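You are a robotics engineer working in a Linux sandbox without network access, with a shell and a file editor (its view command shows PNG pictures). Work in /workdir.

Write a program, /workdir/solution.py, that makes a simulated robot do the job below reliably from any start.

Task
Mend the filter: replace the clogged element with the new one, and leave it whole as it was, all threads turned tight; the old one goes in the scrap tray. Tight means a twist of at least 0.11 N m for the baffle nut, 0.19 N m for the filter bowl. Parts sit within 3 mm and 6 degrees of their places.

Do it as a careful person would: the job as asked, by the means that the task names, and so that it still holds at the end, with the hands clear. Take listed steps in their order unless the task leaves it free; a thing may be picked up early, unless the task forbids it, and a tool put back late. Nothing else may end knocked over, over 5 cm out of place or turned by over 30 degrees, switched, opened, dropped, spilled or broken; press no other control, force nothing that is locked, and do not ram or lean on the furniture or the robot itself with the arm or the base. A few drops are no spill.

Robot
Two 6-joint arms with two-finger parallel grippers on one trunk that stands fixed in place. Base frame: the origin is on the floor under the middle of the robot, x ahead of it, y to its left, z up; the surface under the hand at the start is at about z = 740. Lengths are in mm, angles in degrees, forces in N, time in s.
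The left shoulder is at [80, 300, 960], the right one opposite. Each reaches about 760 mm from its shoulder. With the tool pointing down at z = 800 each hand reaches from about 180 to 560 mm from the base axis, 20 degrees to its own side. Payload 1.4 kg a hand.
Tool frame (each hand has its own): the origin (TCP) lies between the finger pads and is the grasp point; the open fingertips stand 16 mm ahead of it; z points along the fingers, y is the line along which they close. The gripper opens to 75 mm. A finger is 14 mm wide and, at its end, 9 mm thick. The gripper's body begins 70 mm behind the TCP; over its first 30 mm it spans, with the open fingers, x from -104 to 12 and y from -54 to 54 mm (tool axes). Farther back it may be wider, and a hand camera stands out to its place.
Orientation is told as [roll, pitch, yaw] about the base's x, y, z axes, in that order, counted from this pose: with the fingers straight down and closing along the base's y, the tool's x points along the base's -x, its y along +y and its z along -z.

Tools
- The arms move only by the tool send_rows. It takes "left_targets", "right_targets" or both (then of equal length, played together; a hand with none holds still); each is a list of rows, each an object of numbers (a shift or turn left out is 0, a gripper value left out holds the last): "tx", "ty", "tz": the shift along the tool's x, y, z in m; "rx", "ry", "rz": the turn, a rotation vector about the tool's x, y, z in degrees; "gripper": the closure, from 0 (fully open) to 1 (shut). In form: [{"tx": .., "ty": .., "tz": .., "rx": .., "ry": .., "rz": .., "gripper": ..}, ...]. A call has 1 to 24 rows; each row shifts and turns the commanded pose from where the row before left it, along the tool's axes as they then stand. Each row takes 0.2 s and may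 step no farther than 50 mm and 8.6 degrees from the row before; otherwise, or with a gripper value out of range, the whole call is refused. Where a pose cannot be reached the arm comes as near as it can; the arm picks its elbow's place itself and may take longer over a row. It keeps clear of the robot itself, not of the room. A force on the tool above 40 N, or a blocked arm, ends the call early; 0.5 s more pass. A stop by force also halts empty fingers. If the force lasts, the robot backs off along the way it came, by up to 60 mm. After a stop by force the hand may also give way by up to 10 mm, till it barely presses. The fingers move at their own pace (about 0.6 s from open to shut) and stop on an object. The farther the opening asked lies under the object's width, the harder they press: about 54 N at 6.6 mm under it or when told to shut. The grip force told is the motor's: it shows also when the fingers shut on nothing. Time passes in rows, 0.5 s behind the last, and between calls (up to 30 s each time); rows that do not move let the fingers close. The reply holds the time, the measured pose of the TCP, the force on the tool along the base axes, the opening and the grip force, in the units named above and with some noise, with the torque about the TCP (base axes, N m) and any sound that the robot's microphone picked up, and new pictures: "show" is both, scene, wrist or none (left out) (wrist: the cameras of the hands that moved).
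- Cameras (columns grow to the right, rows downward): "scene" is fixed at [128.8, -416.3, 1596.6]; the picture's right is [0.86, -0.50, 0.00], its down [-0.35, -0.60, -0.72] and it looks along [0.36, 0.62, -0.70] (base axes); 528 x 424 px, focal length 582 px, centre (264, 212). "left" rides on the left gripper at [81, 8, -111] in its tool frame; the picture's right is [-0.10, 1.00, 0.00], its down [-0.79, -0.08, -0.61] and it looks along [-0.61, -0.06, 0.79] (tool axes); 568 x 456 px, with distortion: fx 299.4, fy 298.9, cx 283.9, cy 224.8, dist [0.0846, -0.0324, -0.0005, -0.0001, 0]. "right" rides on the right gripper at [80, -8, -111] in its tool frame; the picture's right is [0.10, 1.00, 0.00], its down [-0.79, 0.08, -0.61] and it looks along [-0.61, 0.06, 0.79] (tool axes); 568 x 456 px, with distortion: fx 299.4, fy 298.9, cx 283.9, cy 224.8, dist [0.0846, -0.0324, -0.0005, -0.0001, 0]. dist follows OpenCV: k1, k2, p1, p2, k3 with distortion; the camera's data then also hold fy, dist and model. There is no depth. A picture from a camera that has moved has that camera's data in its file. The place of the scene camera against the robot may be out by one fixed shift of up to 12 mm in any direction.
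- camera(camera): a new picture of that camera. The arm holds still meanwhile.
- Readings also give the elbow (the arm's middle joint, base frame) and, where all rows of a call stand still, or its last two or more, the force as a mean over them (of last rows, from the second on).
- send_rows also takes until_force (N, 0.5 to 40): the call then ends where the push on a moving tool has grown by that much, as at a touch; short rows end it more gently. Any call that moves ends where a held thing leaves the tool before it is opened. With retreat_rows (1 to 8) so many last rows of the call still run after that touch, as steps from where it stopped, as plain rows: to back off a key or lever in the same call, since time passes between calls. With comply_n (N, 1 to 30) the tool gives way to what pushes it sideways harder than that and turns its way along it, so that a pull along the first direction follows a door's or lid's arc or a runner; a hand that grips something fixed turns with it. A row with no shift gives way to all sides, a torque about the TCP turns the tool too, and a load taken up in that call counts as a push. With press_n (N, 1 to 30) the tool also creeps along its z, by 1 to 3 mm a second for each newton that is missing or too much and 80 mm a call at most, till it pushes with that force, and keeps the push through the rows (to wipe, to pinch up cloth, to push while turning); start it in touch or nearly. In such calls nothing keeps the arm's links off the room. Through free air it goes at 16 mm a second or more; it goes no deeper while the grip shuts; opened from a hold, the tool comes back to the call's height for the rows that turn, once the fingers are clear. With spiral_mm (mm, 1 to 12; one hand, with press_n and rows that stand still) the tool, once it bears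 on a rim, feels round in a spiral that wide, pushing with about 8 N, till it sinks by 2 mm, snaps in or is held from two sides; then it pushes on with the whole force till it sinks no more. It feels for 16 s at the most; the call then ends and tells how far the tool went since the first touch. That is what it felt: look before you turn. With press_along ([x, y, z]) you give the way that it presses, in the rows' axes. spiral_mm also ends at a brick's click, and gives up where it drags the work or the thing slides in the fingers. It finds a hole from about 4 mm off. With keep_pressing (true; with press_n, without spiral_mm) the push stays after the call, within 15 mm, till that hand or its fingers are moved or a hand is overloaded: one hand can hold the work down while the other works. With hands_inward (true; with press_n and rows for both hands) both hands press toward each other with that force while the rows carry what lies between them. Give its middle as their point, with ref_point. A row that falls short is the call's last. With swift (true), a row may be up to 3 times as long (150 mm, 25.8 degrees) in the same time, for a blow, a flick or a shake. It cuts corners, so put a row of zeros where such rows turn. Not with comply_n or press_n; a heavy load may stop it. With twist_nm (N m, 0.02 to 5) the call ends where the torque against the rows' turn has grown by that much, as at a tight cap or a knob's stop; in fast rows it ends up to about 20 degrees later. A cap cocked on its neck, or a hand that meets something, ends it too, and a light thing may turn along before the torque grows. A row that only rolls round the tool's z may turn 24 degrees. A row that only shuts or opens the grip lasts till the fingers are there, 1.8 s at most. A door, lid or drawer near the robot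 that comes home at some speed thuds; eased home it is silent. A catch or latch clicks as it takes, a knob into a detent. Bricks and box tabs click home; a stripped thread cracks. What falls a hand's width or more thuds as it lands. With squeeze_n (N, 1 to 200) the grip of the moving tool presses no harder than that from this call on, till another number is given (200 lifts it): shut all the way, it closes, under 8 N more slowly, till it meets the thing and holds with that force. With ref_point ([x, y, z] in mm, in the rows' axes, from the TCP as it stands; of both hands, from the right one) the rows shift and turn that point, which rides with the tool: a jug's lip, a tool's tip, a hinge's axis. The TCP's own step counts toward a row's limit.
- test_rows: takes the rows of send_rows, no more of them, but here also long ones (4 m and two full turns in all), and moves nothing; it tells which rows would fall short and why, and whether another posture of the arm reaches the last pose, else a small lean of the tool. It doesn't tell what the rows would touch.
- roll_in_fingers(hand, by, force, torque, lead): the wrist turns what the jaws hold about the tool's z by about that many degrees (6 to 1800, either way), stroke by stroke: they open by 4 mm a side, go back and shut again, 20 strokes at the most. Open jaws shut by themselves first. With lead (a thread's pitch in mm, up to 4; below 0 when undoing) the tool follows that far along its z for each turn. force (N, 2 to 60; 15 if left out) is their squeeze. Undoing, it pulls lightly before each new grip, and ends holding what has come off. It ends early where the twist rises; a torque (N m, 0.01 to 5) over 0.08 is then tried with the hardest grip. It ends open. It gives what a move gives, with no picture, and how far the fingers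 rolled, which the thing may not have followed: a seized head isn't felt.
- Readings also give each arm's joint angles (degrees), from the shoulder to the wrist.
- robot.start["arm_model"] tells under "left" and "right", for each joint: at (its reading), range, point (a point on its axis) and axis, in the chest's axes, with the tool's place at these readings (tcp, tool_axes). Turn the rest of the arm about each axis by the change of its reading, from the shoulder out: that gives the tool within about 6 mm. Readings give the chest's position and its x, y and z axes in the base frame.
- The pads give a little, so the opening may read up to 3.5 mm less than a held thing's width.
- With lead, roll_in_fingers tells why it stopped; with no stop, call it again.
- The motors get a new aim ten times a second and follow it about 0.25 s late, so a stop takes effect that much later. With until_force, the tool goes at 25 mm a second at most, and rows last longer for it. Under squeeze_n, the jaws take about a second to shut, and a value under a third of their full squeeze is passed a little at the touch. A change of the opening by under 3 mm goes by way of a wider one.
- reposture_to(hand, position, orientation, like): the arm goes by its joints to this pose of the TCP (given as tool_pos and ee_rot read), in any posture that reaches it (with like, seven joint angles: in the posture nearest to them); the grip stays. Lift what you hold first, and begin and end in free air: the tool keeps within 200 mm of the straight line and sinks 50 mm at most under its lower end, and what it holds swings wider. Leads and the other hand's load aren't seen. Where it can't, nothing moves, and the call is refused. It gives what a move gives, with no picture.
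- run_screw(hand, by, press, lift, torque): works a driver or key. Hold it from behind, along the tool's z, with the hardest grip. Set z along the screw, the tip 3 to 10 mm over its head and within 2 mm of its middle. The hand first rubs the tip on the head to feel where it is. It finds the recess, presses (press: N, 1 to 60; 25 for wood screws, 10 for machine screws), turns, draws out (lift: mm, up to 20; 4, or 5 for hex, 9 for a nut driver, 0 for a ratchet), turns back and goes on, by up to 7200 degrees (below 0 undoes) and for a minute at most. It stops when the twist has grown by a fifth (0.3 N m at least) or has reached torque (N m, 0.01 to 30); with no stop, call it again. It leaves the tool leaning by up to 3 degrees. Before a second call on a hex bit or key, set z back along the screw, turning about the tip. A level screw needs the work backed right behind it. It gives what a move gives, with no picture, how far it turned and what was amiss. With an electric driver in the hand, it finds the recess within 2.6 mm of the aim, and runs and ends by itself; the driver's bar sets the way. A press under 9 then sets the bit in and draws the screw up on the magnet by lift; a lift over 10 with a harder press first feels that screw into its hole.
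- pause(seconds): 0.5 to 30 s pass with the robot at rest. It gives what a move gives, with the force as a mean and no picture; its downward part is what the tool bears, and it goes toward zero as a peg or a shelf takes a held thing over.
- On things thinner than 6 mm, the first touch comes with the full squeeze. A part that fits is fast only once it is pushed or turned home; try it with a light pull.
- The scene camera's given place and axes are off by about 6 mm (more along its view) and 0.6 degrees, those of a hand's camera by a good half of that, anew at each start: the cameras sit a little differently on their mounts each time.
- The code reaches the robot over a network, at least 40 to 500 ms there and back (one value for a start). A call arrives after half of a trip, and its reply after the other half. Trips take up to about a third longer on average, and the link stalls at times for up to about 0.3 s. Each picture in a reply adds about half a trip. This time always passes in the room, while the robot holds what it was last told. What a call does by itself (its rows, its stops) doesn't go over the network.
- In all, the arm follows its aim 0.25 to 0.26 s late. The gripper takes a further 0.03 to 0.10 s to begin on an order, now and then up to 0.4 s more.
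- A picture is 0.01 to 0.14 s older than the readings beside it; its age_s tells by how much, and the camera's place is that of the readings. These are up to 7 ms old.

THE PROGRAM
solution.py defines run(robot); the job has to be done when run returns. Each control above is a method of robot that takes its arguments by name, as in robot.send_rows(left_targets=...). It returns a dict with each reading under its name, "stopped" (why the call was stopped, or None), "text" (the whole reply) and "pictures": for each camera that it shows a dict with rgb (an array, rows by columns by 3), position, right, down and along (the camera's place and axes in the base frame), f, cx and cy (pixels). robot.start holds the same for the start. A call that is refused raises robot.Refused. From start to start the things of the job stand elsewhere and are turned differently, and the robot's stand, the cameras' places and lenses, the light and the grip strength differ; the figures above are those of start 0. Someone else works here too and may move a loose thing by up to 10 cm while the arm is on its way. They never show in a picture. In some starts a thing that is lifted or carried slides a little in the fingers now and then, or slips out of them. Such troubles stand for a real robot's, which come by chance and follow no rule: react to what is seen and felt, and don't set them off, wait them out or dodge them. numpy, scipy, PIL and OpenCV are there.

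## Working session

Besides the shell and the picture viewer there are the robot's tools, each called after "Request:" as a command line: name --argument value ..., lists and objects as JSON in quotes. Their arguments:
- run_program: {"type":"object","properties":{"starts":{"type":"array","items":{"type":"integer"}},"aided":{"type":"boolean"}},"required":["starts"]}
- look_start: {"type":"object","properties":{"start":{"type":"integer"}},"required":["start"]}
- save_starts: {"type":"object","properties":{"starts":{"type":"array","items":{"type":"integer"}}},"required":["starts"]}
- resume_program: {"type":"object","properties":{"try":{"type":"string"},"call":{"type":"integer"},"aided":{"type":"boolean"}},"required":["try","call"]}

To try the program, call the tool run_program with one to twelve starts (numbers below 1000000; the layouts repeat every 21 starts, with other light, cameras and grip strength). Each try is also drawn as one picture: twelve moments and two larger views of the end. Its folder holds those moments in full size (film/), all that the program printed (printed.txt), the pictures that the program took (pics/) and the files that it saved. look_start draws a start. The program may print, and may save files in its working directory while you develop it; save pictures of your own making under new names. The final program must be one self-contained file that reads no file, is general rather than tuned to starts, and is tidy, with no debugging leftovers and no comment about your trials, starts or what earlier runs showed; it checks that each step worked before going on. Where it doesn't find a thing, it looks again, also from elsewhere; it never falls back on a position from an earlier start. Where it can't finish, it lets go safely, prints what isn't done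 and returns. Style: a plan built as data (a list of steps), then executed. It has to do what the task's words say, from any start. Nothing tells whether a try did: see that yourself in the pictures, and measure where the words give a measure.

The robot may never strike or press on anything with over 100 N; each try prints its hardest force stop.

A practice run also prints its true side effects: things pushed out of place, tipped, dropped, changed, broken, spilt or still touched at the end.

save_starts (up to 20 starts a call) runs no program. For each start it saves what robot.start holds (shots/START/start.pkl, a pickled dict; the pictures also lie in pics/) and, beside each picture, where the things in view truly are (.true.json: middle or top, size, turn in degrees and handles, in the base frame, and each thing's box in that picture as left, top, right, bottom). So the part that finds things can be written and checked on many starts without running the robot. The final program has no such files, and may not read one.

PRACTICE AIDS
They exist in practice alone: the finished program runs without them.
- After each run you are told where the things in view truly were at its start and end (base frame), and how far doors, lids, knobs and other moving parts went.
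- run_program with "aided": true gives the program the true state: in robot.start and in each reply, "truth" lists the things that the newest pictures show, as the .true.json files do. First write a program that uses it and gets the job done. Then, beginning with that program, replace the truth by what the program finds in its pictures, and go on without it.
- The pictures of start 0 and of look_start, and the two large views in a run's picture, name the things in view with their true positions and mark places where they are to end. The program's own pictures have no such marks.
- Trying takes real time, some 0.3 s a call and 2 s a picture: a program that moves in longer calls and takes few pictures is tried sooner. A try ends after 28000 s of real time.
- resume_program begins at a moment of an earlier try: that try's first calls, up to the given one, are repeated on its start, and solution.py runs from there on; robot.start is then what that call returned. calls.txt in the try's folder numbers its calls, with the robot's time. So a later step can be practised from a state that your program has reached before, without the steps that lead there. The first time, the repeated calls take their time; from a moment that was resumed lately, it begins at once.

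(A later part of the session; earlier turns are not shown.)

```bash
cd /workdir && ls && wc -l parts/*.py && cat parts/p1_vision.py
```

```text
__pycache__
dev
parts
pics
runs
shots
solution.py
start0
  124 parts/dbg.py
  302 parts/p1_vision.py
  291 parts/p2_arm.py
  113 parts/p3_models.py
  151 parts/p4_bench.py
  500 parts/p5_job.py
   49 parts/p6_plan.py
 1530 total
from contextlib import suppress
from dataclasses import dataclass
from typing import Callable

import cv2
import numpy as np
from numpy.linalg import inv, norm
from scipy.spatial.transform import Rotation

TABLE = 740.0
UP = np.array([0.0, 0.0, 1.0])
DOWN_TOOL = np.diag([-1.0, 1.0, -1.0])
LIGHT, RED, BLUE = np.eye(3)
WARM = RED - 0.5 * BLUE
ANY = np.zeros(3)


# ------------------------------------------------------------------ poses

def turn(vector):
    """Rotation matrix of a rotation vector in degrees."""
    return cv2.Rodrigues(np.radians(np.asarray(vector, float)))[0]


def turn_of(rotation):
    return np.degrees(Rotation.from_matrix(rotation).as_rotvec())


def frame(position=(0, 0, 0), rotation=np.eye(3)):
    pose = np.eye(4)
    pose[:3, :3], pose[:3, 3] = rotation, position
    return pose


def apply(pose, points):
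    return np.asarray(points, float) @ pose[:3, :3].T + pose[:3, 3]


def shifted(pose, twist):
    """The pose moved by twist[:3] and turned on the spot by twist[3:], in the outer axes."""
    twist = np.r_[twist, np.zeros(6 - len(twist))]
    return frame(pose[:3, 3] + twist[:3], turn(twist[3:]) @ pose[:3, :3])


def gap(start, goal):
    """The twist that takes one pose to another."""
    return np.r_[goal[:3, 3] - start[:3, 3], turn_of(goal[:3, :3] @ start[:3, :3].T)]


def heading(vector):
    return np.degrees(np.arctan2(vector[1], vector[0]))


def level(angle):
    return np.array([np.cos(np.radians(angle)), np.sin(np.radians(angle)), 0.0])


def wrapped(angle):
    return (angle + 180) % 360 - 180


def apart(one, other):
    """Level distance between points."""
    return norm((one - other)[..., :2], axis=-1)


def tool_at(point, yaw, tilt):
    """Tool pose whose fingers lean from straight down by tilt toward the heading yaw."""
    return frame(point, turn([0, 0, yaw]) @ turn([0, -tilt, 0]) @ DOWN_TOOL)


# ------------------------------------------------------------------ edges and pictures
# An edge sample has four rows: point, tangent, outward direction, and the mix of the
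# channels LIGHT, RED and BLUE that rises outward (ANY: a change of any kind will do).

def rise(change, mix):
    """How much a change of the channels looks like the edge that the mix describes."""
    return np.where(mix.any(-1), (change * mix).sum(-1), norm(change * [1, 2, 1.5], axis=-1) - 1.5)


def line(start, end, outward, mix, count):
    start, end = np.array(start, float), np.array(end, float)
    edges = np.zeros((count, 4, 3))
    edges[:, 0] = start + np.outer((np.arange(count) + 0.5) / count, end - start)
    edges[:, 1], edges[:, 2], edges[:, 3] = (end - start) / norm(end - start), outward, mix
    return edges


def arc(radius, z, middle, half, outward, mix, count):
    """Part of a circle round the z axis; outward is given as (radial, axial)."""
    radial = np.array([level(middle + half * (2 * (i + 0.5) / count - 1)) for i in range(count)])
    edges = np.zeros((count, 4, 3))
    edges[:, 0], edges[:, 1] = radius * radial + z * UP, np.cross(UP, radial)
    edges[:, 2], edges[:, 3] = outward[0] * radial + outward[1] * UP, mix
    return edges


def flanks(eye, radius, low, high, mix, count):
    """The two straight outlines of a cylinder round the z axis."""
    half = np.degrees(np.arccos(min(radius / max(norm(eye[:2]), 1e-6), 0.99)))
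    sides = [level(heading(eye) + sign * half) for sign in (-1, 1)]
    return np.concatenate([line(radius * u + low * UP, radius * u + high * UP, u, mix, count) for u in sides])


def drum(radius, low, high):
    return np.array([radius * level(a) + z * UP for a in range(0, 360, 20) for z in (low, high)])


def block(half_x, half_y, low, high):
    return np.array([(i * half_x, j * half_y, z) for i in (-1, 1) for j in (-1, 1) for z in (low, high)], float)


def carried(pose, edges):
    edges = edges.copy()
    edges[:, :3] = edges[:, :3] @ pose[:3, :3].T
    edges[:, 0] += pose[:3, 3]
    return edges


class Shot:
    """One picture: its lens, its pose, and the part of it that the hand hides."""

    def __init__(self, picture):
        self.rgb = np.asarray(picture["rgb"])
        r, g, b = np.moveaxis(self.rgb.astype(np.float32), 2, 0)
        self.channels = cv2.GaussianBlur(np.dstack([(r + g + b) / 3, r - g, b - (r + g) / 2]), (0, 0), 0.6)
        self.focal = np.array([picture["f"], picture.get("fy", picture["f"])])
        self.centre = np.array([picture["cx"], picture["cy"]])
        self.dist = np.array(picture.get("dist", np.zeros(5)), float)
        self.size = np.array(self.rgb.shape[1::-1])
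        u, _, vt = np.linalg.svd(np.array([picture["right"], picture["down"], picture["along"]]).T)
        self.pose = frame(picture["position"], u @ vt)
        self.hidden = np.zeros(self.rgb.shape[:2], np.uint8)

    def project(self, points):
        """Pixels of points given in the camera's frame."""
        xy = points[..., :2] / np.maximum(points[..., 2:], 1)
        r2 = np.minimum((xy ** 2).sum(-1, keepdims=True), 2.5)
        k1, k2, skew = self.dist[0], self.dist[1], self.dist[[3, 2]]
        xy = xy * (1 + k1 * r2 + k2 * r2 ** 2 + 2 * (xy @ skew)[..., None]) + r2 * skew
        return xy * self.focal + self.centre

    def sample(self, pixels):
        pixels = pixels.astype(np.float32)
        return cv2.remap(self.channels, pixels[..., 0], pixels[..., 1], cv2.INTER_LINEAR,
                         borderMode=cv2.BORDER_REPLICATE)

    def cover(self, solids, grow=2):
        """Mask of convex solids given in the camera's frame."""
        mask = np.zeros(self.rgb.shape[:2], np.uint8)
        for solid in solids:
            hull = cv2.convexHull(np.round(self.project(solid)).clip(-3000, 3000).astype(np.int32))
            cv2.fillConvexPoly(mask, hull, 1)
            if grow:
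                cv2.polylines(mask, [hull], True, 1, 2 * grow)
        return mask

    def shows(self, points, mask):
        pixels = np.round(self.project(points)).astype(int)
        inside = ((pixels >= 3) & (pixels < self.size - 3)).all(-1) & (points[..., 2] > 20)
        pixels = pixels.clip(0, self.size - 1)
        return inside & (mask[pixels[..., 1], pixels[..., 0]] == 0)

    def visible(self, view, layers):
        """Of layers [(edges, solids in front of them)], the samples that can be seen."""
        return np.concatenate([
            edges[self.shows(apply(view, edges[:, 0]), self.hidden | self.cover([apply(view, s) for s in solids]))]
            for edges, solids in layers])

    def surfaces(self):
        """Masks of the brown table, of white paper and of the red tray."""
        light, red, blue = np.moveaxis(cv2.GaussianBlur(self.channels, (0, 0), 1.2), 2, 0)
        red, blue = red / (light + 1), blue / (light + 1)
        brownish = (red > 0.03) & (red < 0.4) & (blue < -0.17) & (blue > -0.55) & (light > 40) & (self.hidden == 0)
        if brownish.sum() < 1000:
            return dict(table=brownish, paper=brownish & False, tray=red > 0.55)
        bright, warm = np.median(light[brownish]), red - np.median(red[brownish])
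        cool = blue - np.median(blue[brownish])
        return dict(table=(np.hypot(warm, cool) < 0.075) & (light > 0.3 * bright),
                    paper=(np.hypot(warm + 0.15, cool - 0.2) < 0.1) & (light > bright), tray=red > 0.55)

    def marks(self, points, mask):
        """Which points of the room lie in the mask, and which can be seen at all."""
        points = apply(inv(self.pose), points)
        return self.shows(points, self.hidden | ~mask), self.shows(points, self.hidden)

    def normals(self, edges):
        pixels = self.project(edges[:, 0])
        tangent = self.project(edges[:, 0] + 0.2 * edges[:, 1]) - pixels
        outward = self.project(edges[:, 0] + 0.2 * edges[:, 2]) - pixels
        normal = tangent[:, ::-1] * [1, -1] / (norm(tangent, axis=1, keepdims=True) + 1e-9)
        return pixels, normal * np.where((normal * outward).sum(1) < 0, -1, 1)[:, None]

    def steps(self, pixels, normal, mix, span):
        """Offset and height of the best step in the picture along each normal."""
        offsets = np.arange(-span - 1, span + 1.01, 0.5)
        ray = pixels[:, None] + normal[:, None] * offsets[:, None]
        along = (normal[:, ::-1] * [1, -1])[:, None]
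        colours = sum(self.sample(ray + k * along) for k in (-1, 0, 1)) / 3
        shade = np.clip(colours[..., 0].mean(1, keepdims=True) / 120, 0.5, 1)
        slope = rise(colours[:, 2:] - colours[:, :-2], mix[:, None]) / shade
        before, here, after = slope[:, :-2], slope[:, 1:-1], slope[:, 2:]
        offsets = offsets[2:-2]
        merit = np.where((here >= before) & (here > after), here, 0) * np.exp(-0.5 * (offsets / span) ** 2)
        best = np.arange(len(merit)), merit.argmax(1)
        a, b, c = before[best], here[best], after[best]
        found = merit.max(1) > 0
        fine = np.where(found, 0.25 * (a - c) / np.minimum(a - 2 * b + c, -1e-6), 0)
        return offsets[best[1]] + fine, np.where(found, b, 0)


class Fit:
    """The pose of an edge model in a picture.

    outline(eye) gives the model's layers as seen from eye; view(x) gives its pose in the
    camera for the unknowns x, which are expected at zero with the given covariance.
    """

    def __init__(self, shot, outline, view, covariance, reach=0, tries=3):
        self.shot, self.outline, self.view = shot, outline, view
        self.prior = inv(covariance)
        self.x, self.information = np.zeros(len(covariance)), np.zeros_like(covariance)
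        self.share, self.count, self.merit = 0.0, 0, -np.inf
        for x in self.guesses(reach, tries):
            self.refine(x)

    def linearise(self, x):
        view = self.view(x)
        edges = self.shot.visible(view, self.outline(inv(view)[:3, 3]))
        pixels, normal = self.shot.normals(carried(view, edges))
        moved = [self.shot.project(apply(self.view(x + 0.01 * step), edges[:, 0])) for step in np.eye(len(x))]
        return edges, pixels, normal, (np.stack(moved, -1) - pixels[..., None]) / 0.01

    def guesses(self, reach, tries):
        """Starting values: zero, and the best shifts of the whole outline within reach pixels."""
        zero = np.zeros(len(self.x))
        edges, pixels, normal, motion = self.linearise(zero)
        if not reach or len(edges) < 8:
            return [zero]
        ticks = np.arange(-reach, reach + 0.1, 2.0)
        shifts = np.stack(np.meshgrid(ticks, ticks), -1).reshape(-1, 1, 2)
        contrast = self.shot.sample(pixels + shifts + 2 * normal) - self.shot.sample(pixels + shifts - 2 * normal)
        merit = rise(contrast, edges[:, 3]).clip(-15, 15).mean(1)
        motion = motion.reshape(-1, len(zero))
        guesses = [zero]
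        for _ in range(tries):
            shift = shifts[merit.argmax(), 0]
            merit[norm(shifts[:, 0] - shift, axis=1) < 7] = -np.inf
            guesses.append(np.linalg.solve(motion.T @ motion / len(edges) + self.prior,
                                           motion.T @ np.tile(shift, len(edges)) / len(edges)))
        return guesses

    def refine(self, x):
        for span in (7, 5, 3.5, 2.5, 2, 2):
            edges, pixels, normal, motion = self.linearise(x)
            if len(edges) < 8:
                return
            offset, height = self.shot.steps(pixels, normal, edges[:, 3], span)
            jacobian = np.einsum("ijk,ij->ik", motion, normal)
            step = np.zeros(len(x))
            for _ in range(3):
                miss = offset - jacobian @ step
                weight = np.clip((height - 1) / 3, 0, 1) / (1 + (3 * miss / span) ** 2) / 0.8 ** 2
                information = jacobian.T @ (jacobian * weight[:, None])
                step = np.linalg.solve(information + self.prior, jacobian.T @ (weight * offset) - self.prior @ x)
            x = x + step
        good = (np.abs(miss) < 0.9) & (height > 1.5)
        merit = (np.clip(height / 5, 0, 1) * np.exp(-miss ** 2)).mean() - 0.004 * x @ self.prior @ x
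        if merit > self.merit:
            self.x, self.information, self.merit = x, information, merit
            self.share, self.count = good.mean(), good.sum()
            self.debug = pixels, pixels + normal * offset[:, None], good


def fit_near(shot, outline, pose, spread, reach=14):
    """Fits an outline to a thing expected at pose; spread is the expected error in the thing's own axes."""
    fit = Fit(shot, outline, lambda x: inv(shot.pose) @ pose @ frame(x[:3], turn(x[3:])), np.diag(spread) ** 2, reach)
    fit.pose = shot.pose @ fit.view(fit.x)
    note_fit("near", fit)
    return fit


def likely_spots(shot, outline, count=4):
    """The places on the table where a round, upright thing best matches the picture."""
    eye = shot.pose[:3, 3]
    pixels = np.stack(np.meshgrid(*[np.arange(0.0, size, 3) for size in shot.size]), -1).reshape(-1, 1, 2)
    flat = cv2.undistortPoints((pixels - shot.centre) / shot.focal, np.eye(3), shot.dist)[:, 0]
    rays = np.c_[flat, np.ones(len(flat))] @ shot.pose[:3, :3].T
    rays = rays[(rays[:, 2] < -0.3 * norm(rays, axis=1)) & (norm(rays[:, :2], axis=1) > 0.05)]
    spots = eye + rays * (TABLE - eye[2]) / rays[:, 2:]
    away = rays * [1, 1, 0] / norm(rays[:, :2], axis=1, keepdims=True)
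    axes = np.stack([away, np.cross(UP, away), 0 * away + UP], 1) @ shot.pose[:3, :3]
    edges = np.concatenate([layer for layer, _ in outline(np.array([-200, 0, eye[2] - TABLE]))])[::2]
    points = apply(inv(shot.pose), spots)[:, None] + edges[:, 0] @ axes
    outward = edges[:, 2] @ axes * points[..., 2:] * 2 / shot.focal[0]
    contrast = shot.sample(shot.project(points + outward)) - shot.sample(shot.project(points - outward))
    merit = (rise(contrast, edges[:, 3]).clip(-10, 20) * shot.shows(points, shot.hidden)).mean(1)
    best = []
    while len(best) < count and merit.max() > 7:
        best.append(spots[merit.argmax()])
        merit[apart(spots, best[-1]) < 30] = 0
    return best
```

```bash
cd /workdir && cat parts/p2_arm.py
```

```text
# ------------------------------------------------------------------ the hand

CAMERA = np.array([81.0, 0.0, -118.0])


class Trouble(Exception):
    """A step did not work."""


def finger_outline(width):
    edges = []
    for s in (-1, 1):
        def at(x, thickness, z):
            return x, s * (width / 2 + thickness), z
        edges += [line(at(6.6, 3.23, 12.5), at(6.6, 7.35, -10.7), (0, s, 0), LIGHT, 10),
                  line(at(6.6, 8.27, -13.65), at(6.6, 19.97, -41.7), (0, s, 0), LIGHT, 12),
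                  line(at(-13.4, 0.84, 10.5), at(-23.5, 0.84, -3), (0, -s, 0), LIGHT, 6),
                  line(at(-23.5, 0.84, -3), at(-37.3, 0.84, -25), (0, -s, 0), LIGHT, 8),
                  line(at(6.6, 0.5, 15), at(6.6, 2, 15), UP, LIGHT, 3)]
    return [(np.concatenate(edges), [])]


def hand_solids(width):
    """Fingers and body as convex solids in the tool's frame."""
    tip = [(7, 0, 15), (7, 3, 15), (-8, 0, 16), (-8, 3, 16), (7, 8, -12), (7, 0, -12), (-29, 0, -12)]
    root = [(7, 0, -12), (7, 8, -12), (-29, 0, -12), (7, 25, -51), (7, 27, -60), (7, 0, -60), (-55, 0, -60),
            (-55, 27, -60)]
    fingers = [(np.array(part) + [0, width / 2, 0]) * [1, s, 1] for part in (tip, root) for s in (-1, 1)]
    return fingers + [block(56, 56, -100, -56) - [44, 0, 0]]


def hand_balls(width):
    """Balls (x, y, z, radius) round the fingers, the body and the camera."""
    half = width / 2
    fingers = [(x, s * (half + y), z, r) for x, y, z, r in ((0, 2, 10, 7), (-6, 3, -4, 12), (-12, 6, -25, 18),
                                                            (-22, 10, -48, 24)) for s in (-1, 1)]
    body = [(x, y, -80, 28) for x in (-80, -46, -14) for y in (-30, 30)] + [(-44, 0, -130, 50), (-44, 0, -190, 50)]
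    return np.array(fingers + body + [(30, 0, -125, 30), (*CAMERA, 35)], float)


def row(pose, twist):
    shift, rotation = twist.reshape(2, 3) @ pose[:3, :3]
    return dict(zip(("tx", "ty", "tz", "rx", "ry", "rz"), np.r_[shift / 1000, rotation].tolist()))


class Arm:
    """One arm: its kinematics, the error of its readings, and moves that allow for its friction."""

    STIFFNESS = np.radians([80.0, 80.0, 80.0, 10.0, 10.0, 10.0])  # N m per degree
    BAND = np.array([0.2, 1.25, 0.85, 0.65, 0.6, 0.5])
    FINE = np.array([0.04, 0.05, 0.06, 0.12, 0.12, 0.2])
    SCALE = np.array([1, 1, 1, 3.5, 3.5, 3.5])
    MARGIN, STRAIGHT = 7.0, 28.0
    TRIMMERS = [1, 3, 4]

    def __init__(self, robot, side):
        self.robot, self.side = robot, side
        start = robot.start
        model = start["arm_model"][side]
        real = self.real = norm(model["axis"], axis=1) > 0.5
        chest = frame(start["chest position"], np.array(start["chest axes"]).T)
        self.zero = np.array(model["at"])[real]
        self.limits = np.array(model["range"])[real] + [self.MARGIN, -self.MARGIN]
        self.pivots = apply(chest, np.array(model["point"])[real])
        self.axes = np.array(model["axis"])[real] @ chest[:3, :3].T
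        self.axes /= norm(self.axes, axis=1, keepdims=True)
        self.rest = self.aim = self.told(start)
        self.q = self.aim_q = self.zero
        self.load, self.grip = None, np.eye(4)
        self.error = np.zeros(18)
        self.doubt = np.diag(np.r_[np.full(6, 0.5), 8, 8, 6, 2.5, 2.5, 2.5, 1.5, 1.5, 1.5, 1.5, 1.5, 1.5] ** 2)
        self.seen_q = self.zero
        self.mount = self.told_mount = inv(self.rest) @ Shot(start["pictures"][side]).pose
        self.mount_share = 0.7
        self.read(start)

    def told(self, reply):
        lean = Rotation.from_euler("xyz", reply[self.side + "_ee_rot"], degrees=True).as_matrix()
        return frame(reply[self.side + "_tool_pos"], lean @ DOWN_TOOL)

    def read(self, reply):
        self.reply = reply
        q = np.array(reply[self.side + "_joint angles"])[self.real]
        pose, jacobian = self.forward(q)
        self.q = q + self.step(jacobian, gap(pose, self.told(reply)), 16)
        self.width = reply[self.side + "_width"]

    def forward(self, q):
        """The tool's pose by the motors, and its twist per degree of each joint."""
        chain, axes, pivots = np.eye(4), [], []
        for axis, pivot, angle in zip(self.axes, self.pivots, q - self.zero):
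            axes.append(chain[:3, :3] @ axis)
            pivots.append(apply(chain, pivot))
            rotation = turn(axis * angle)
            chain = chain @ frame(pivot - rotation @ pivot, rotation)
        pose = chain @ self.rest
        return pose, np.c_[np.radians(np.cross(axes, pose[:3, 3] - np.array(pivots))), axes].T

    def error_basis(self, q):
        """The reading's error is made of joint offsets, a twist fixed in the room and one fixed in the tool."""
        pose, jacobian = self.forward(q)
        return pose, jacobian, np.c_[jacobian, np.eye(6), np.kron(np.eye(2), pose[:3, :3])]

    def true_forward(self, q):
        pose, jacobian, basis = self.error_basis(q)
        return shifted(pose, basis @ self.error), jacobian

    @property
    def pose(self):
        return self.true_forward(self.q)[0]

    def step(self, jacobian, miss, damping):
        jacobian = self.SCALE[:, None] * jacobian
        return np.linalg.solve(jacobian.T @ jacobian + damping * np.eye(6), jacobian.T @ (self.SCALE * miss))

    def joints(self, goal, q):
        """The joint angles near q that truly give the pose, or None."""
        for _ in range(30):
            pose, jacobian = self.true_forward(q)
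            miss = gap(pose, goal)
            if norm(self.SCALE * miss) < 0.02:
                return q if q[2] > self.STRAIGHT else None
            step = self.step(jacobian, miss, 0.01)
            q = (q + step * min(1, 25 / np.abs(step).max())).clip(*self.limits.T)
        return None

    def reaches(self, poses):
        q = self.zero
        for pose in poses:
            q = self.joints(pose, q)
            if q is None:
                return False
        return True

    def keeps_clear(self, poses):
        """Asks the robot whether the arm gets through the poses without meeting the robot itself."""
        aim, q, rows = self.aim, self.zero, []
        for pose in poses:
            q = self.joints(pose, q)
            if q is None:
                return False
            rows.append(row(aim, gap(aim, self.forward(q)[0])))
            aim = self.forward(q)[0]
        text = self.robot.test_rows(**{self.side + "_targets": rows})["text"]
        note_text(text)
        return "would meet" not in text

    def radial(self, point):
        return heading(point - self.pivots[0])

    @property
    def twist(self):
        """The torque about the upright that acts on the tool."""
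        return self.reply[self.side + "_ft_torque"][2]

    def call(self, rows, wait=0, **options):
        rows = rows + [{"tx": 0.0} for _ in range(wait)]
        for first in range(0, len(rows), 24):
            self.read(self.robot.send_rows(**{self.side + "_targets": rows[first:first + 24]}, **options))
            note(self, self.reply)
            if self.reply["stopped"]:
                raise Trouble(f"the {self.side} arm stopped: {self.reply['stopped']}")
            if "out of reach" in self.reply["text"]:
                raise Trouble(f"the {self.side} arm fell short")
            if self.load and self.width < self.load.width - 7:
                raise Trouble(f"the {self.load.name} slipped out of the fingers")

    def sync(self):
        """Makes the motors' aim known, by setting it to where the tool is."""
        self.aim, self.aim_q = self.told(self.reply), self.q
        self.read(self.robot.reposture_to(hand=self.side, position=self.reply[self.side + "_tool_pos"],
                                          orientation=self.reply[self.side + "_ee_rot"],
                                          like=self.reply[self.side + "_joint angles"]))
        note(self, self.reply)

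    def rows_to(self, q):
        """Rows that take the motors' aim to these joint angles."""
        twist = gap(self.aim, self.forward(q)[0])
        count = int(max(norm(twist[:3]) / 48, norm(twist[3:]) / 8.5)) + 1
        rows = []
        for _ in range(count):
            rows.append(row(self.aim, twist / count))
            self.aim = shifted(self.aim, twist / count)
        self.aim_q = q
        return rows

    def lean(self, q, force):
        """How far the aims must lie beyond q for the tool to push with this force."""
        return np.degrees(self.forward(q)[1][:3].T @ force) / 1000 / self.STIFFNESS

    def follow(self, poses, wait=2, push=0.0, jaws=None, squeeze=200):
        """Eases the joints and sets the jaws, then moves through the poses, pushing down with push newtons.

        Each joint's aim leads it by its friction.
        """
        path, skipped = [self.q], 0
        for pose in poses:
            q = self.joints(pose, path[-1])
            if q is None:
                skipped += 1
            else:
                path, skipped = path + list(np.linspace(path[-1], q, skipped + 2)[1:]), 0
        if skipped:
            raise Trouble(f"a pose is out of the {self.side} arm's reach")
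        rows = [] if jaws is None else self.rows_to(self.q) + [{"gripper": 1 - jaws / 75}]
        sense, run = np.zeros(6), np.zeros(6)
        for before, q in zip(path, path[1:]):
            step = q - before
            run = np.where(run * step > 0, run + step, step)
            sense = np.where(np.abs(run) > self.FINE, np.sign(run), 0.5 * sense)
            rows += self.rows_to(q + sense * self.BAND + self.lean(q, -push * UP))
        self.call(rows, wait, **({} if jaws is None else {"squeeze_n": squeeze}))

    def move(self, *goals, speed=25.0, **options):
        """Moves along straight lines from goal to goal; speed is the length of a row."""
        poses = [self.pose]
        for goal in goals:
            start, twist = poses[-1], gap(poses[-1], goal)
            count = int(max(norm(twist[:3]) / speed, norm(twist[3:]) / 7.3)) + 1
            poses += [shifted(start, twist * (i + 1) / count) for i in range(count)]
        self.follow(poses[1:], **options)

    def trim(self, point, goal, within=0.35, tries=5):
        """Brings a point of the tool to the goal by three joints, while friction holds the others."""
        breakaway = {sense: 0.85 * sense * self.BAND for sense in (-1, 1)}
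        for _ in range(tries):
            pose, jacobian = self.true_forward(self.q)
            here = apply(pose, point)
            lead = self.aim_q - self.q
            if norm((goal - here) * [1, 1, 0.4]) < within or np.abs(lead).max() > 2.5:
                break
            for sense in (-1, 1):
                breakaway[sense] = np.where(sense * lead > 0.5 * self.BAND, lead, breakaway[sense])
            motion = jacobian[:3] + np.cross(np.radians(jacobian[3:].T), here - pose[:3, 3]).T
            step = np.zeros(6)
            step[self.TRIMMERS] = np.linalg.solve(motion[:, self.TRIMMERS], goal - here)
            lead = np.where(step > 0, breakaway[1], breakaway[-1]) * (np.abs(step) > 0.5 * self.FINE)
            self.call(self.rows_to(self.q + step + lead), wait=1)

    def sink(self, depth):
        """Lowers the tool by the shoulder alone; what stops it early is pressed on softly."""
        step = depth / -self.forward(self.q)[1][2, 1]
        self.call(self.rows_to(self.q + np.eye(6)[1] * (self.BAND[1] + step / 2))
                  + self.rows_to(self.q + np.eye(6)[1] * (self.BAND[1] + step)), wait=2)

    def jaws(self, width, squeeze=200):
        self.follow([], wait=1, jaws=width, squeeze=squeeze)

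    def load_solids(self):
        """What the fingers hold, as solids in the room."""
        return [apply(self.pose @ self.grip, drum(self.load.radius + 1, 0, self.load.height))] if self.load else []

    def look(self):
        shot = Shot(self.robot.camera(camera=self.side)["pictures"][self.side])
        shot.pose = self.pose @ self.mount
        shot.hidden = shot.cover([apply(inv(self.mount), s) for s in hand_solids(self.width)], 3)
        note_shot(self, shot)
        return shot

    def find_fingers(self, shot):
        """Sets the camera's place on the hand from where the fingers show, unless they have shown more clearly."""
        hidden, shot.hidden = shot.hidden, np.zeros_like(shot.hidden)
        mount = self.told_mount
        fit = Fit(shot, lambda eye: finger_outline(self.width), lambda x: inv(mount @ frame(x[:3], turn(x[3:]))),
                  np.diag([2.5, 2.5, 5, 0.3, 0.3, 0.3]) ** 2, reach=20)
        shot.hidden = hidden
        note_fit("fingers", fit)
        if fit.share > self.mount_share:
            self.mount, self.mount_share = inv(fit.view(fit.x)), fit.share
            shot.pose = self.pose @ self.mount

    def locate(self, shot, outline, place, reach=14):
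        """Corrects the arm's readings from a picture of a fixed thing that stands at place."""
        pose, _, basis = self.error_basis(self.q)
        guess = shifted(pose, basis @ self.error)
        drift = min(np.abs(self.q - self.seen_q).max() / 40, 1.0)
        doubt = self.doubt.copy()
        doubt[:12, :12] += np.diag([0.12] * 6 + [0.6, 0.6, 0.6, 0.12, 0.12, 0.12]) ** 2 * (1 + 4 * drift)
        covariance = basis @ doubt @ basis.T
        fit = Fit(shot, outline, lambda x: inv(shifted(guess, x) @ self.mount) @ place, covariance, reach)
        note_fit("locate", fit)
        if fit.share < (0.65 if fit.count >= 22 else 0.85) or fit.count < 10:
            return False
        gain = doubt @ basis.T @ inv(covariance)
        self.error = self.error + gain @ fit.x
        self.doubt = doubt - gain @ (covariance - inv(fit.prior + fit.information)) @ gain.T
        self.seen_q = self.q
        shot.pose = self.pose @ self.mount
        return True
```

```bash
cd /workdir && cat parts/p3_models.py
```

```text
# ------------------------------------------------------------------ the things

TILT = 30.0  # lean of the fingers; it keeps the hand's body over the filter
HEAD = [block(29, 29, 5, 57), block(34, 21, 5, 36), block(10, 50, 24, 44)]


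def filter_outline(eye, cover=()):
    """The filter's plate, label and socket, less what solids cover; the origin is on the table under its axis."""
    plate = []
    for side, depth, half in ((0, 40, 60), (180, 40, 60), (90, 60, 40), (270, 60, 40)):
        out, along = level(side), level(side + 90) * (half - 2)
        if eye @ out > depth + 0.15 * eye[2]:
            plate.append(line(out * depth - along, out * depth + along, out, RED + 0.3 * LIGHT, int(half * 0.4)))
        else:
            top = out * depth + 4.8 * UP
            plate.append(line(top - along, top + along, out, RED, int(half * 0.4)))
    layers = [(np.concatenate(plate), HEAD + [drum(27, 55, 68), drum(17, 60, 112), *cover]),
              (arc(23.2, 67.4, heading(eye), 115, (1, 0), LIGHT, 30), [drum(13, 64, 96), *cover])]
    if -eye[0] - 28 > 0.3 * norm(eye - [-28, 0, 46]):
        label = [line((-28.4, -19, z), (-28.4, 19, z), s * UP, -LIGHT, 10) for z, s in ((41.1, -1), (51.7, 1))]
        label += [line((-28.4, s * 21.4, 42.5), (-28.4, s * 21.4, 50), (0, s, 0), -LIGHT, 4) for s in (-1, 1)]
        layers.append((np.concatenate(label), []))
    return layers


def bowl_outline(eye):
    """The bowl's blue ring and black knob; the origin is at its open end."""
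    front = heading(eye)
    ring = [arc(26.15, 9.9, front, 70, (0, -1), -BLUE, 16), arc(23.7, 28.15, front, 70, (0, 1), -BLUE, 16),
            flanks(eye, 26.15, 12, 26, -BLUE, 6)]
    knob = [flanks(eye, 5.5, 84, 91, LIGHT, 3), arc(5.5, 82.8, front, 50, (0, -1), LIGHT, 3),
            arc(5.5, 91.9, front + 180, 50, (0, 1), LIGHT, 3)]
    return [(np.concatenate(ring + knob), [])]


def seated_bowl_outline(eye):
    return [(carried(frame(BOWL.seat * UP), edges), []) for edges, _ in bowl_outline(eye - BOWL.seat * UP)]


def capped_outline(eye):
    """The filter with the bowl anywhere on its thread."""
    return filter_outline(eye, [drum(27, 55, 156)]) + [(flanks(eye, 26.15, 75, 85, -BLUE, 6), [])]


def whole_outline(eye):
    return filter_outline(eye, [drum(27, 55, 142)]) + seated_bowl_outline(eye)


def shaded(eye):
    """Close to the camera a thing lies in the hand's shadow, and may be lighter or darker than its background."""
    return norm(eye) < 200


def nut_outline(eye):
    front, mix = heading(eye), ANY if shaded(eye) else LIGHT
    return [(np.concatenate([arc(15.3, 0, front, 80, (1, -1), mix, 20), flanks(eye, 15.9, 2, 11, mix, 4),
                             arc(15.3, 12.8, front + 180, 80, (1, 1), mix, 20)]), [])]


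def tube_outline(eye, mixes):
    """An element's top face, bore and wall."""
    front = heading(eye)
    near_top, far_top, wall = (ANY, ANY, ANY) if shaded(eye) else mixes
    edges = [arc(12.57, 32, front, 80, (1, 0), near_top, 11), arc(12.57, 32, front + 180, 100, (1, 0), far_top, 13),
             arc(8.4, 32, front, 180, (1, 0), LIGHT, 8 if shaded(eye) else 16),
             arc(12.57, 0, front, 75, (1, -1), wall, 12), flanks(eye, 12.57, 2, 28, wall, 6)]
    return [(np.concatenate(edges), [])]


def element_outline(eye):
    return tube_outline(eye, (-LIGHT, WARM - LIGHT, WARM))


def clogged_outline(eye):
    return tube_outline(eye, (ANY, LIGHT, LIGHT))


@dataclass(frozen=True)
class Thread:
    entry: float  # height of the part's foot where the thread begins
    pitch: float
    torque: float  # what it is tightened to, well above what the task asks


@dataclass(frozen=True)
class Part:
    name: str
    outline: Callable
    radius: float
    height: float
    width: float  # between the fingers
    hold: float  # height of the grasp point over the foot
    squeeze: float
    seat: float  # height of the foot when it sits on the filter
    slack: float  # how much too high it may look once it has dropped in
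    stages: tuple  # heights of the foot at which it is centred on its way down onto the filter
    thread: Thread = None

    @property
    def opening(self):
        return min(self.width + 29, 75)

    def grasp(self, foot, yaw, tilt=TILT):
        """The tool's pose for gripping the part; its axis then runs through the fingers' tips."""
        return tool_at(foot + self.hold * UP - 3 * level(yaw), yaw, tilt)


BOWL = Part("bowl", bowl_outline, 26.3, 92, 46.3, 49, 28, 58, 1.6, (116, 84, 70), Thread(64, 2, 0.45))
NUT = Part("baffle nut", nut_outline, 15.9, 12.7, 31, 19.5, 25, 95.7, 1.1, (112, 105), Thread(101.7, 1, 0.3))
CLOGGED = Part("clogged element", clogged_outline, 12.5, 32, 25, 26, 14, 63.7, 0.9, ())
ELEMENT = Part("new element", element_outline, 12.5, 32, 25, 26, 14, 63.7, 0.9, (110, 80, 70))
```

```bash
cd /workdir && cat parts/p4_bench.py && cat parts/p6_plan.py
```

```text
# ------------------------------------------------------------------ the bench

def disc(centre, radius):
    """Points that cover a level disc."""
    return np.array([centre + r * level(a) for r in np.linspace(3, radius, 5) for a in range(0, 360, 20)])


def shows_only(shot, surface, points):
    """Whether the picture shows nothing but this surface at the points."""
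    marked, seen = shot.marks(points, shot.surfaces()[surface])
    return seen.mean() > 0.3 and marked.sum() > 0.9 * seen.sum()


def spot_filter(shot):
    """The whole filter's pose, if the picture shows it; a lean in the picture is the camera's own."""
    for spot in likely_spots(shot, seated_bowl_outline, 2):
        bowl = fit_near(shot, seated_bowl_outline, frame(spot), [8, 8, 1, 1, 1, 0.01], 6)
        if bowl.share > 0.8 and bowl.count > 35:
            spot = np.r_[bowl.pose[:2, 3], TABLE]
            yaws = heading(spot - shot.pose[:3, 3]) + np.arange(-90, 91, 10)
            fits = [fit_near(shot, whole_outline, frame(spot, turn(yaw * UP)), [5, 5, 4, 2, 2, 6], 0) for yaw in yaws]
            best = max(fits, key=lambda fit: fit.merit)
            if best.share > 0.75 and best.count > 70:
                eye = shot.pose[:3, 3]
                upright = frame(eye, turn(np.degrees(np.cross(best.pose[:3, 2], UP)))) @ frame(-eye) @ best.pose
                return frame(np.r_[upright[:2, 3], TABLE], turn(heading(upright[:3, 0]) * UP))
    return None


def standing(shot, part, spot, expected=True):
    """Where the part's foot is, if the picture shows it standing on the table near the spot.

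    Where it is expected, either a clear outline or bare table round it will do; elsewhere it takes both.
    """
    fit = fit_near(shot, part.outline, frame(spot), [8, 8, 4, 2, 2, 0.01], 20)
    foot = fit.pose[:3, 3]
    front = heading(shot.pose[:3, 3] - foot)
    around = np.array([foot + (part.radius + 7) * level(front + a) for a in range(-90, 91, 10)])
    bare, seen = shot.marks(around, shot.surfaces()["table"])
    signs = fit.share > 0.75 and fit.count > 30, bare.sum() >= 0.5 * seen.sum()
    return foot if fit.share > 0.6 and fit.count > 24 and (any if expected else all)(signs) else None


def spot_part(shot, part):
    feet = (standing(shot, part, spot, expected=False) for spot in likely_spots(shot, part.outline))
    return next((foot for foot in feet if foot is not None), None)


class Bench:
    """A map of the table from above: where it is bare, and what stands on it."""

    CELL = 5.0
    TRAY = np.array([140.0, 110.0, 35.0])
    CHEST_FRONT, CHEST_TOP = 163.0, 128.0  # the plate that carries the arms

    def __init__(self):
        ticks = np.arange(0, 900, self.CELL), np.arange(-650, 650, self.CELL), [TABLE]
        self.cells = np.stack(np.meshgrid(*ticks, indexing="ij"), -1)[:, :, 0]
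        self.bare = np.zeros(self.cells.shape[:2], bool)
        self.paper = np.zeros_like(self.bare)
        self.filter = self.tray = None
        self.fitted = [CLOGGED, NUT, BOWL]
        self.scrapped = []
        self.spots = {}

    def mark(self, part, fitted):
        self.fitted = [other for other in self.fitted if other is not part] + [part] * fitted

    def add(self, shot):
        surfaces = shot.surfaces()
        self.bare |= shot.marks(self.cells, surfaces["table"])[0]
        glass = shot.cover([apply(inv(shot.pose) @ self.filter, drum(32, 0, 160))]) > 0
        behind = apply(inv(self.filter), self.cells)[..., 0] > 40
        self.paper |= behind & shot.marks(self.cells, surfaces["paper"] & ~glass)[0]

    def update(self, shot):
        """Follows the parts on the table that have been moved."""
        for part, spot in self.spots.items():
            if standing(shot, part, spot) is None:
                foot = spot_part(shot, part)
                self.spots[part] = spot if foot is None or apart(foot, spot) > 130 else foot

    def spot_tray(self, shot):
        """The tray's pose, if the picture shows all of it: where both its foot and its rim look red."""
        red = shot.surfaces()["tray"]
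        layers = [shot.marks(self.cells + height * UP, red)[0] for height in (0, self.TRAY[2])]
        joined = cv2.dilate((layers[0] & layers[1]).astype(np.uint8), np.ones((3, 3)), iterations=4)
        count, labels = cv2.connectedComponents(joined)
        for label in range(1, count):
            points = self.cells[layers[0] & layers[1] & (labels == label)][:, :2]
            centre, size, yaw = cv2.minAreaRect(points.astype(np.float32))
            if size[0] < size[1]:
                size, yaw = size[::-1], yaw + 90
            note_text(f"tray? {centre} {size} {yaw} {len(points)}")
            if np.abs(size - self.TRAY[:2]).max() < 16 and len(points) > 200:
                return frame([*centre, TABLE], turn(yaw * UP))
        return None

    def within(self, pose, half_x, half_y):
        return (np.abs(apply(inv(pose), self.cells)[..., :2]) < [half_x, half_y]).all(-1)

    def depth(self, mask):
        """How far each cell lies inside the mask."""
        return cv2.distanceTransform(mask.astype(np.uint8), cv2.DIST_L2, 5) * self.CELL

    def heights(self, but=None):
        """The height of what stands on each cell; the leaflet rises steeply from its edge."""
        paper = cv2.morphologyEx((self.paper & ~self.bare).astype(np.uint8), cv2.MORPH_OPEN, np.ones((4, 4)))
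        paper = cv2.morphologyEx(paper, cv2.MORPH_CLOSE, np.ones((25, 25)))
        bare = cv2.morphologyEx(self.bare.astype(np.uint8), cv2.MORPH_OPEN, np.ones((5, 5)))
        heights = paper * np.minimum(4 * self.depth(bare == 0), 280)
        stack = max([104] + [part.seat + part.height for part in self.fitted])
        things = [(self.cells[..., 0] < self.CHEST_FRONT, self.CHEST_TOP),
                  (self.within(self.filter, 40, 60), 6), (self.within(self.filter, 36, 52), 45),
                  (self.within(self.filter, 29, 29), 68),
                  (apart(self.cells, self.filter[:3, 3]) < (27 if BOWL in self.fitted else 17), stack)]
        things += [(apart(self.cells, spot) < part.radius + 2, part.height)
                   for part, spot in self.spots.items() if part is not but]
        if self.tray is not None:
            things.append((self.within(self.tray, *self.TRAY[:2] / 2 + 3), self.TRAY[2]))
        for mask, height in things:
            heights = np.maximum(heights, mask * height)
        return heights

    def clearance(self, heights, poses, width):
        """The least gap left round the hand at these poses, and round its camera's line to the last one."""
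        target, hand, balls = poses[-1][:3, 3], hand_balls(width), []
        for pose in poses:
            sight = np.linspace(apply(pose, CAMERA), target, 12)[2:-2]
            balls += [np.c_[apply(pose, hand[:, :3]), hand[:, 3]], np.c_[sight, np.full(len(sight), 12)]]
        balls = np.concatenate(balls)
        near = (heights > 0) & (apart(self.cells, target) < 260)
        above = np.maximum(balls[:, 2:3] - TABLE - heights[near], 0)
        gaps = np.hypot(apart(balls[:, None, :3], self.cells[near]), above).min(1, initial=1e3)
        return (gaps - balls[:, 3]).min()

    def free_spots(self, part, shoulder):
        """Bare places to set a part down, first those that are roomy and near both the filter and the shoulder."""
        room = self.depth(self.bare & (self.heights(part) == 0)) - part.radius
        away = apart(self.cells, self.filter[:3, 3])
        others = [apart(self.cells, spot) for other, spot in self.spots.items() if other is not part]
        merit = np.minimum(room, 55) + 0.4 * np.min(others + [0 * room + 150], 0)
        merit -= 0.15 * away + 0.2 * np.abs(apart(self.cells, shoulder) - 400)
        merit -= np.maximum(self.CHEST_FRONT + 190 - self.cells[..., 0], 0)
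        merit[(room < 20) | (away < 100 + 0.75 * part.height) | (away > 300)] = -np.inf
        while merit.max() > -np.inf:
            spot = self.cells[np.unravel_index(merit.argmax(), merit.shape)]
            merit[apart(self.cells, spot) < 25] = -np.inf
            yield spot


# ------------------------------------------------------------------ the plan

@dataclass(frozen=True)
class Step:
    name: str
    actions: tuple
    parts: tuple = ()


# A fitting step begins with take_off, so that a part that went on badly comes off again before the next try.
SCREW_ON = (Job.take_off, Job.fetch, Job.put_on, Job.run_down, Job.tighten, Job.leave_seated)
PLAN = [
    Step("survey the bench", (Job.get_ready, Job.find_filter, Job.map_bench, Job.choose_worker)),
    Step("unscrew the bowl", (Job.take_off, Job.set_aside), (BOWL,)),
    Step("unscrew the baffle nut", (Job.take_off, Job.set_aside), (NUT,)),
    Step("scrap the clogged element", (Job.take_off, Job.fetch, Job.scrap), (CLOGGED,)),
    Step("fit the new element", (Job.take_off, Job.fetch, Job.put_on, Job.leave_seated), (ELEMENT,)),
    Step("screw the baffle nut on", SCREW_ON, (NUT,)),
    Step("screw the bowl on", SCREW_ON, (BOWL,)),
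    Step("take the hands away", (Job.finish,)),
]
TRIES = 5


def carry_out(job, step):
    """Does a step, with further tries after a trouble; tells whether it is done."""
    for attempt in range(TRIES):
        try:
            for action in (Job.recover, Job.trace) if attempt else ():
                action(job)
            for action in step.actions:
                note_action(job, step, action)
                action(job, *step.parts)
            return True
        except (Trouble, job.robot.Refused) as trouble:
            print(f"Trouble at '{step.name}': {trouble}.")
    return False


def run(robot):
    job = Job(robot)
    for number, step in enumerate(PLAN):
        if not carry_out(job, step):
            carry_out(job, Step("let go safely", (Job.recover, Job.finish)))
            print("Not done: " + "; ".join(left.name for left in PLAN[number:]) + ".")
            return
    print("The filter is mended.")
```

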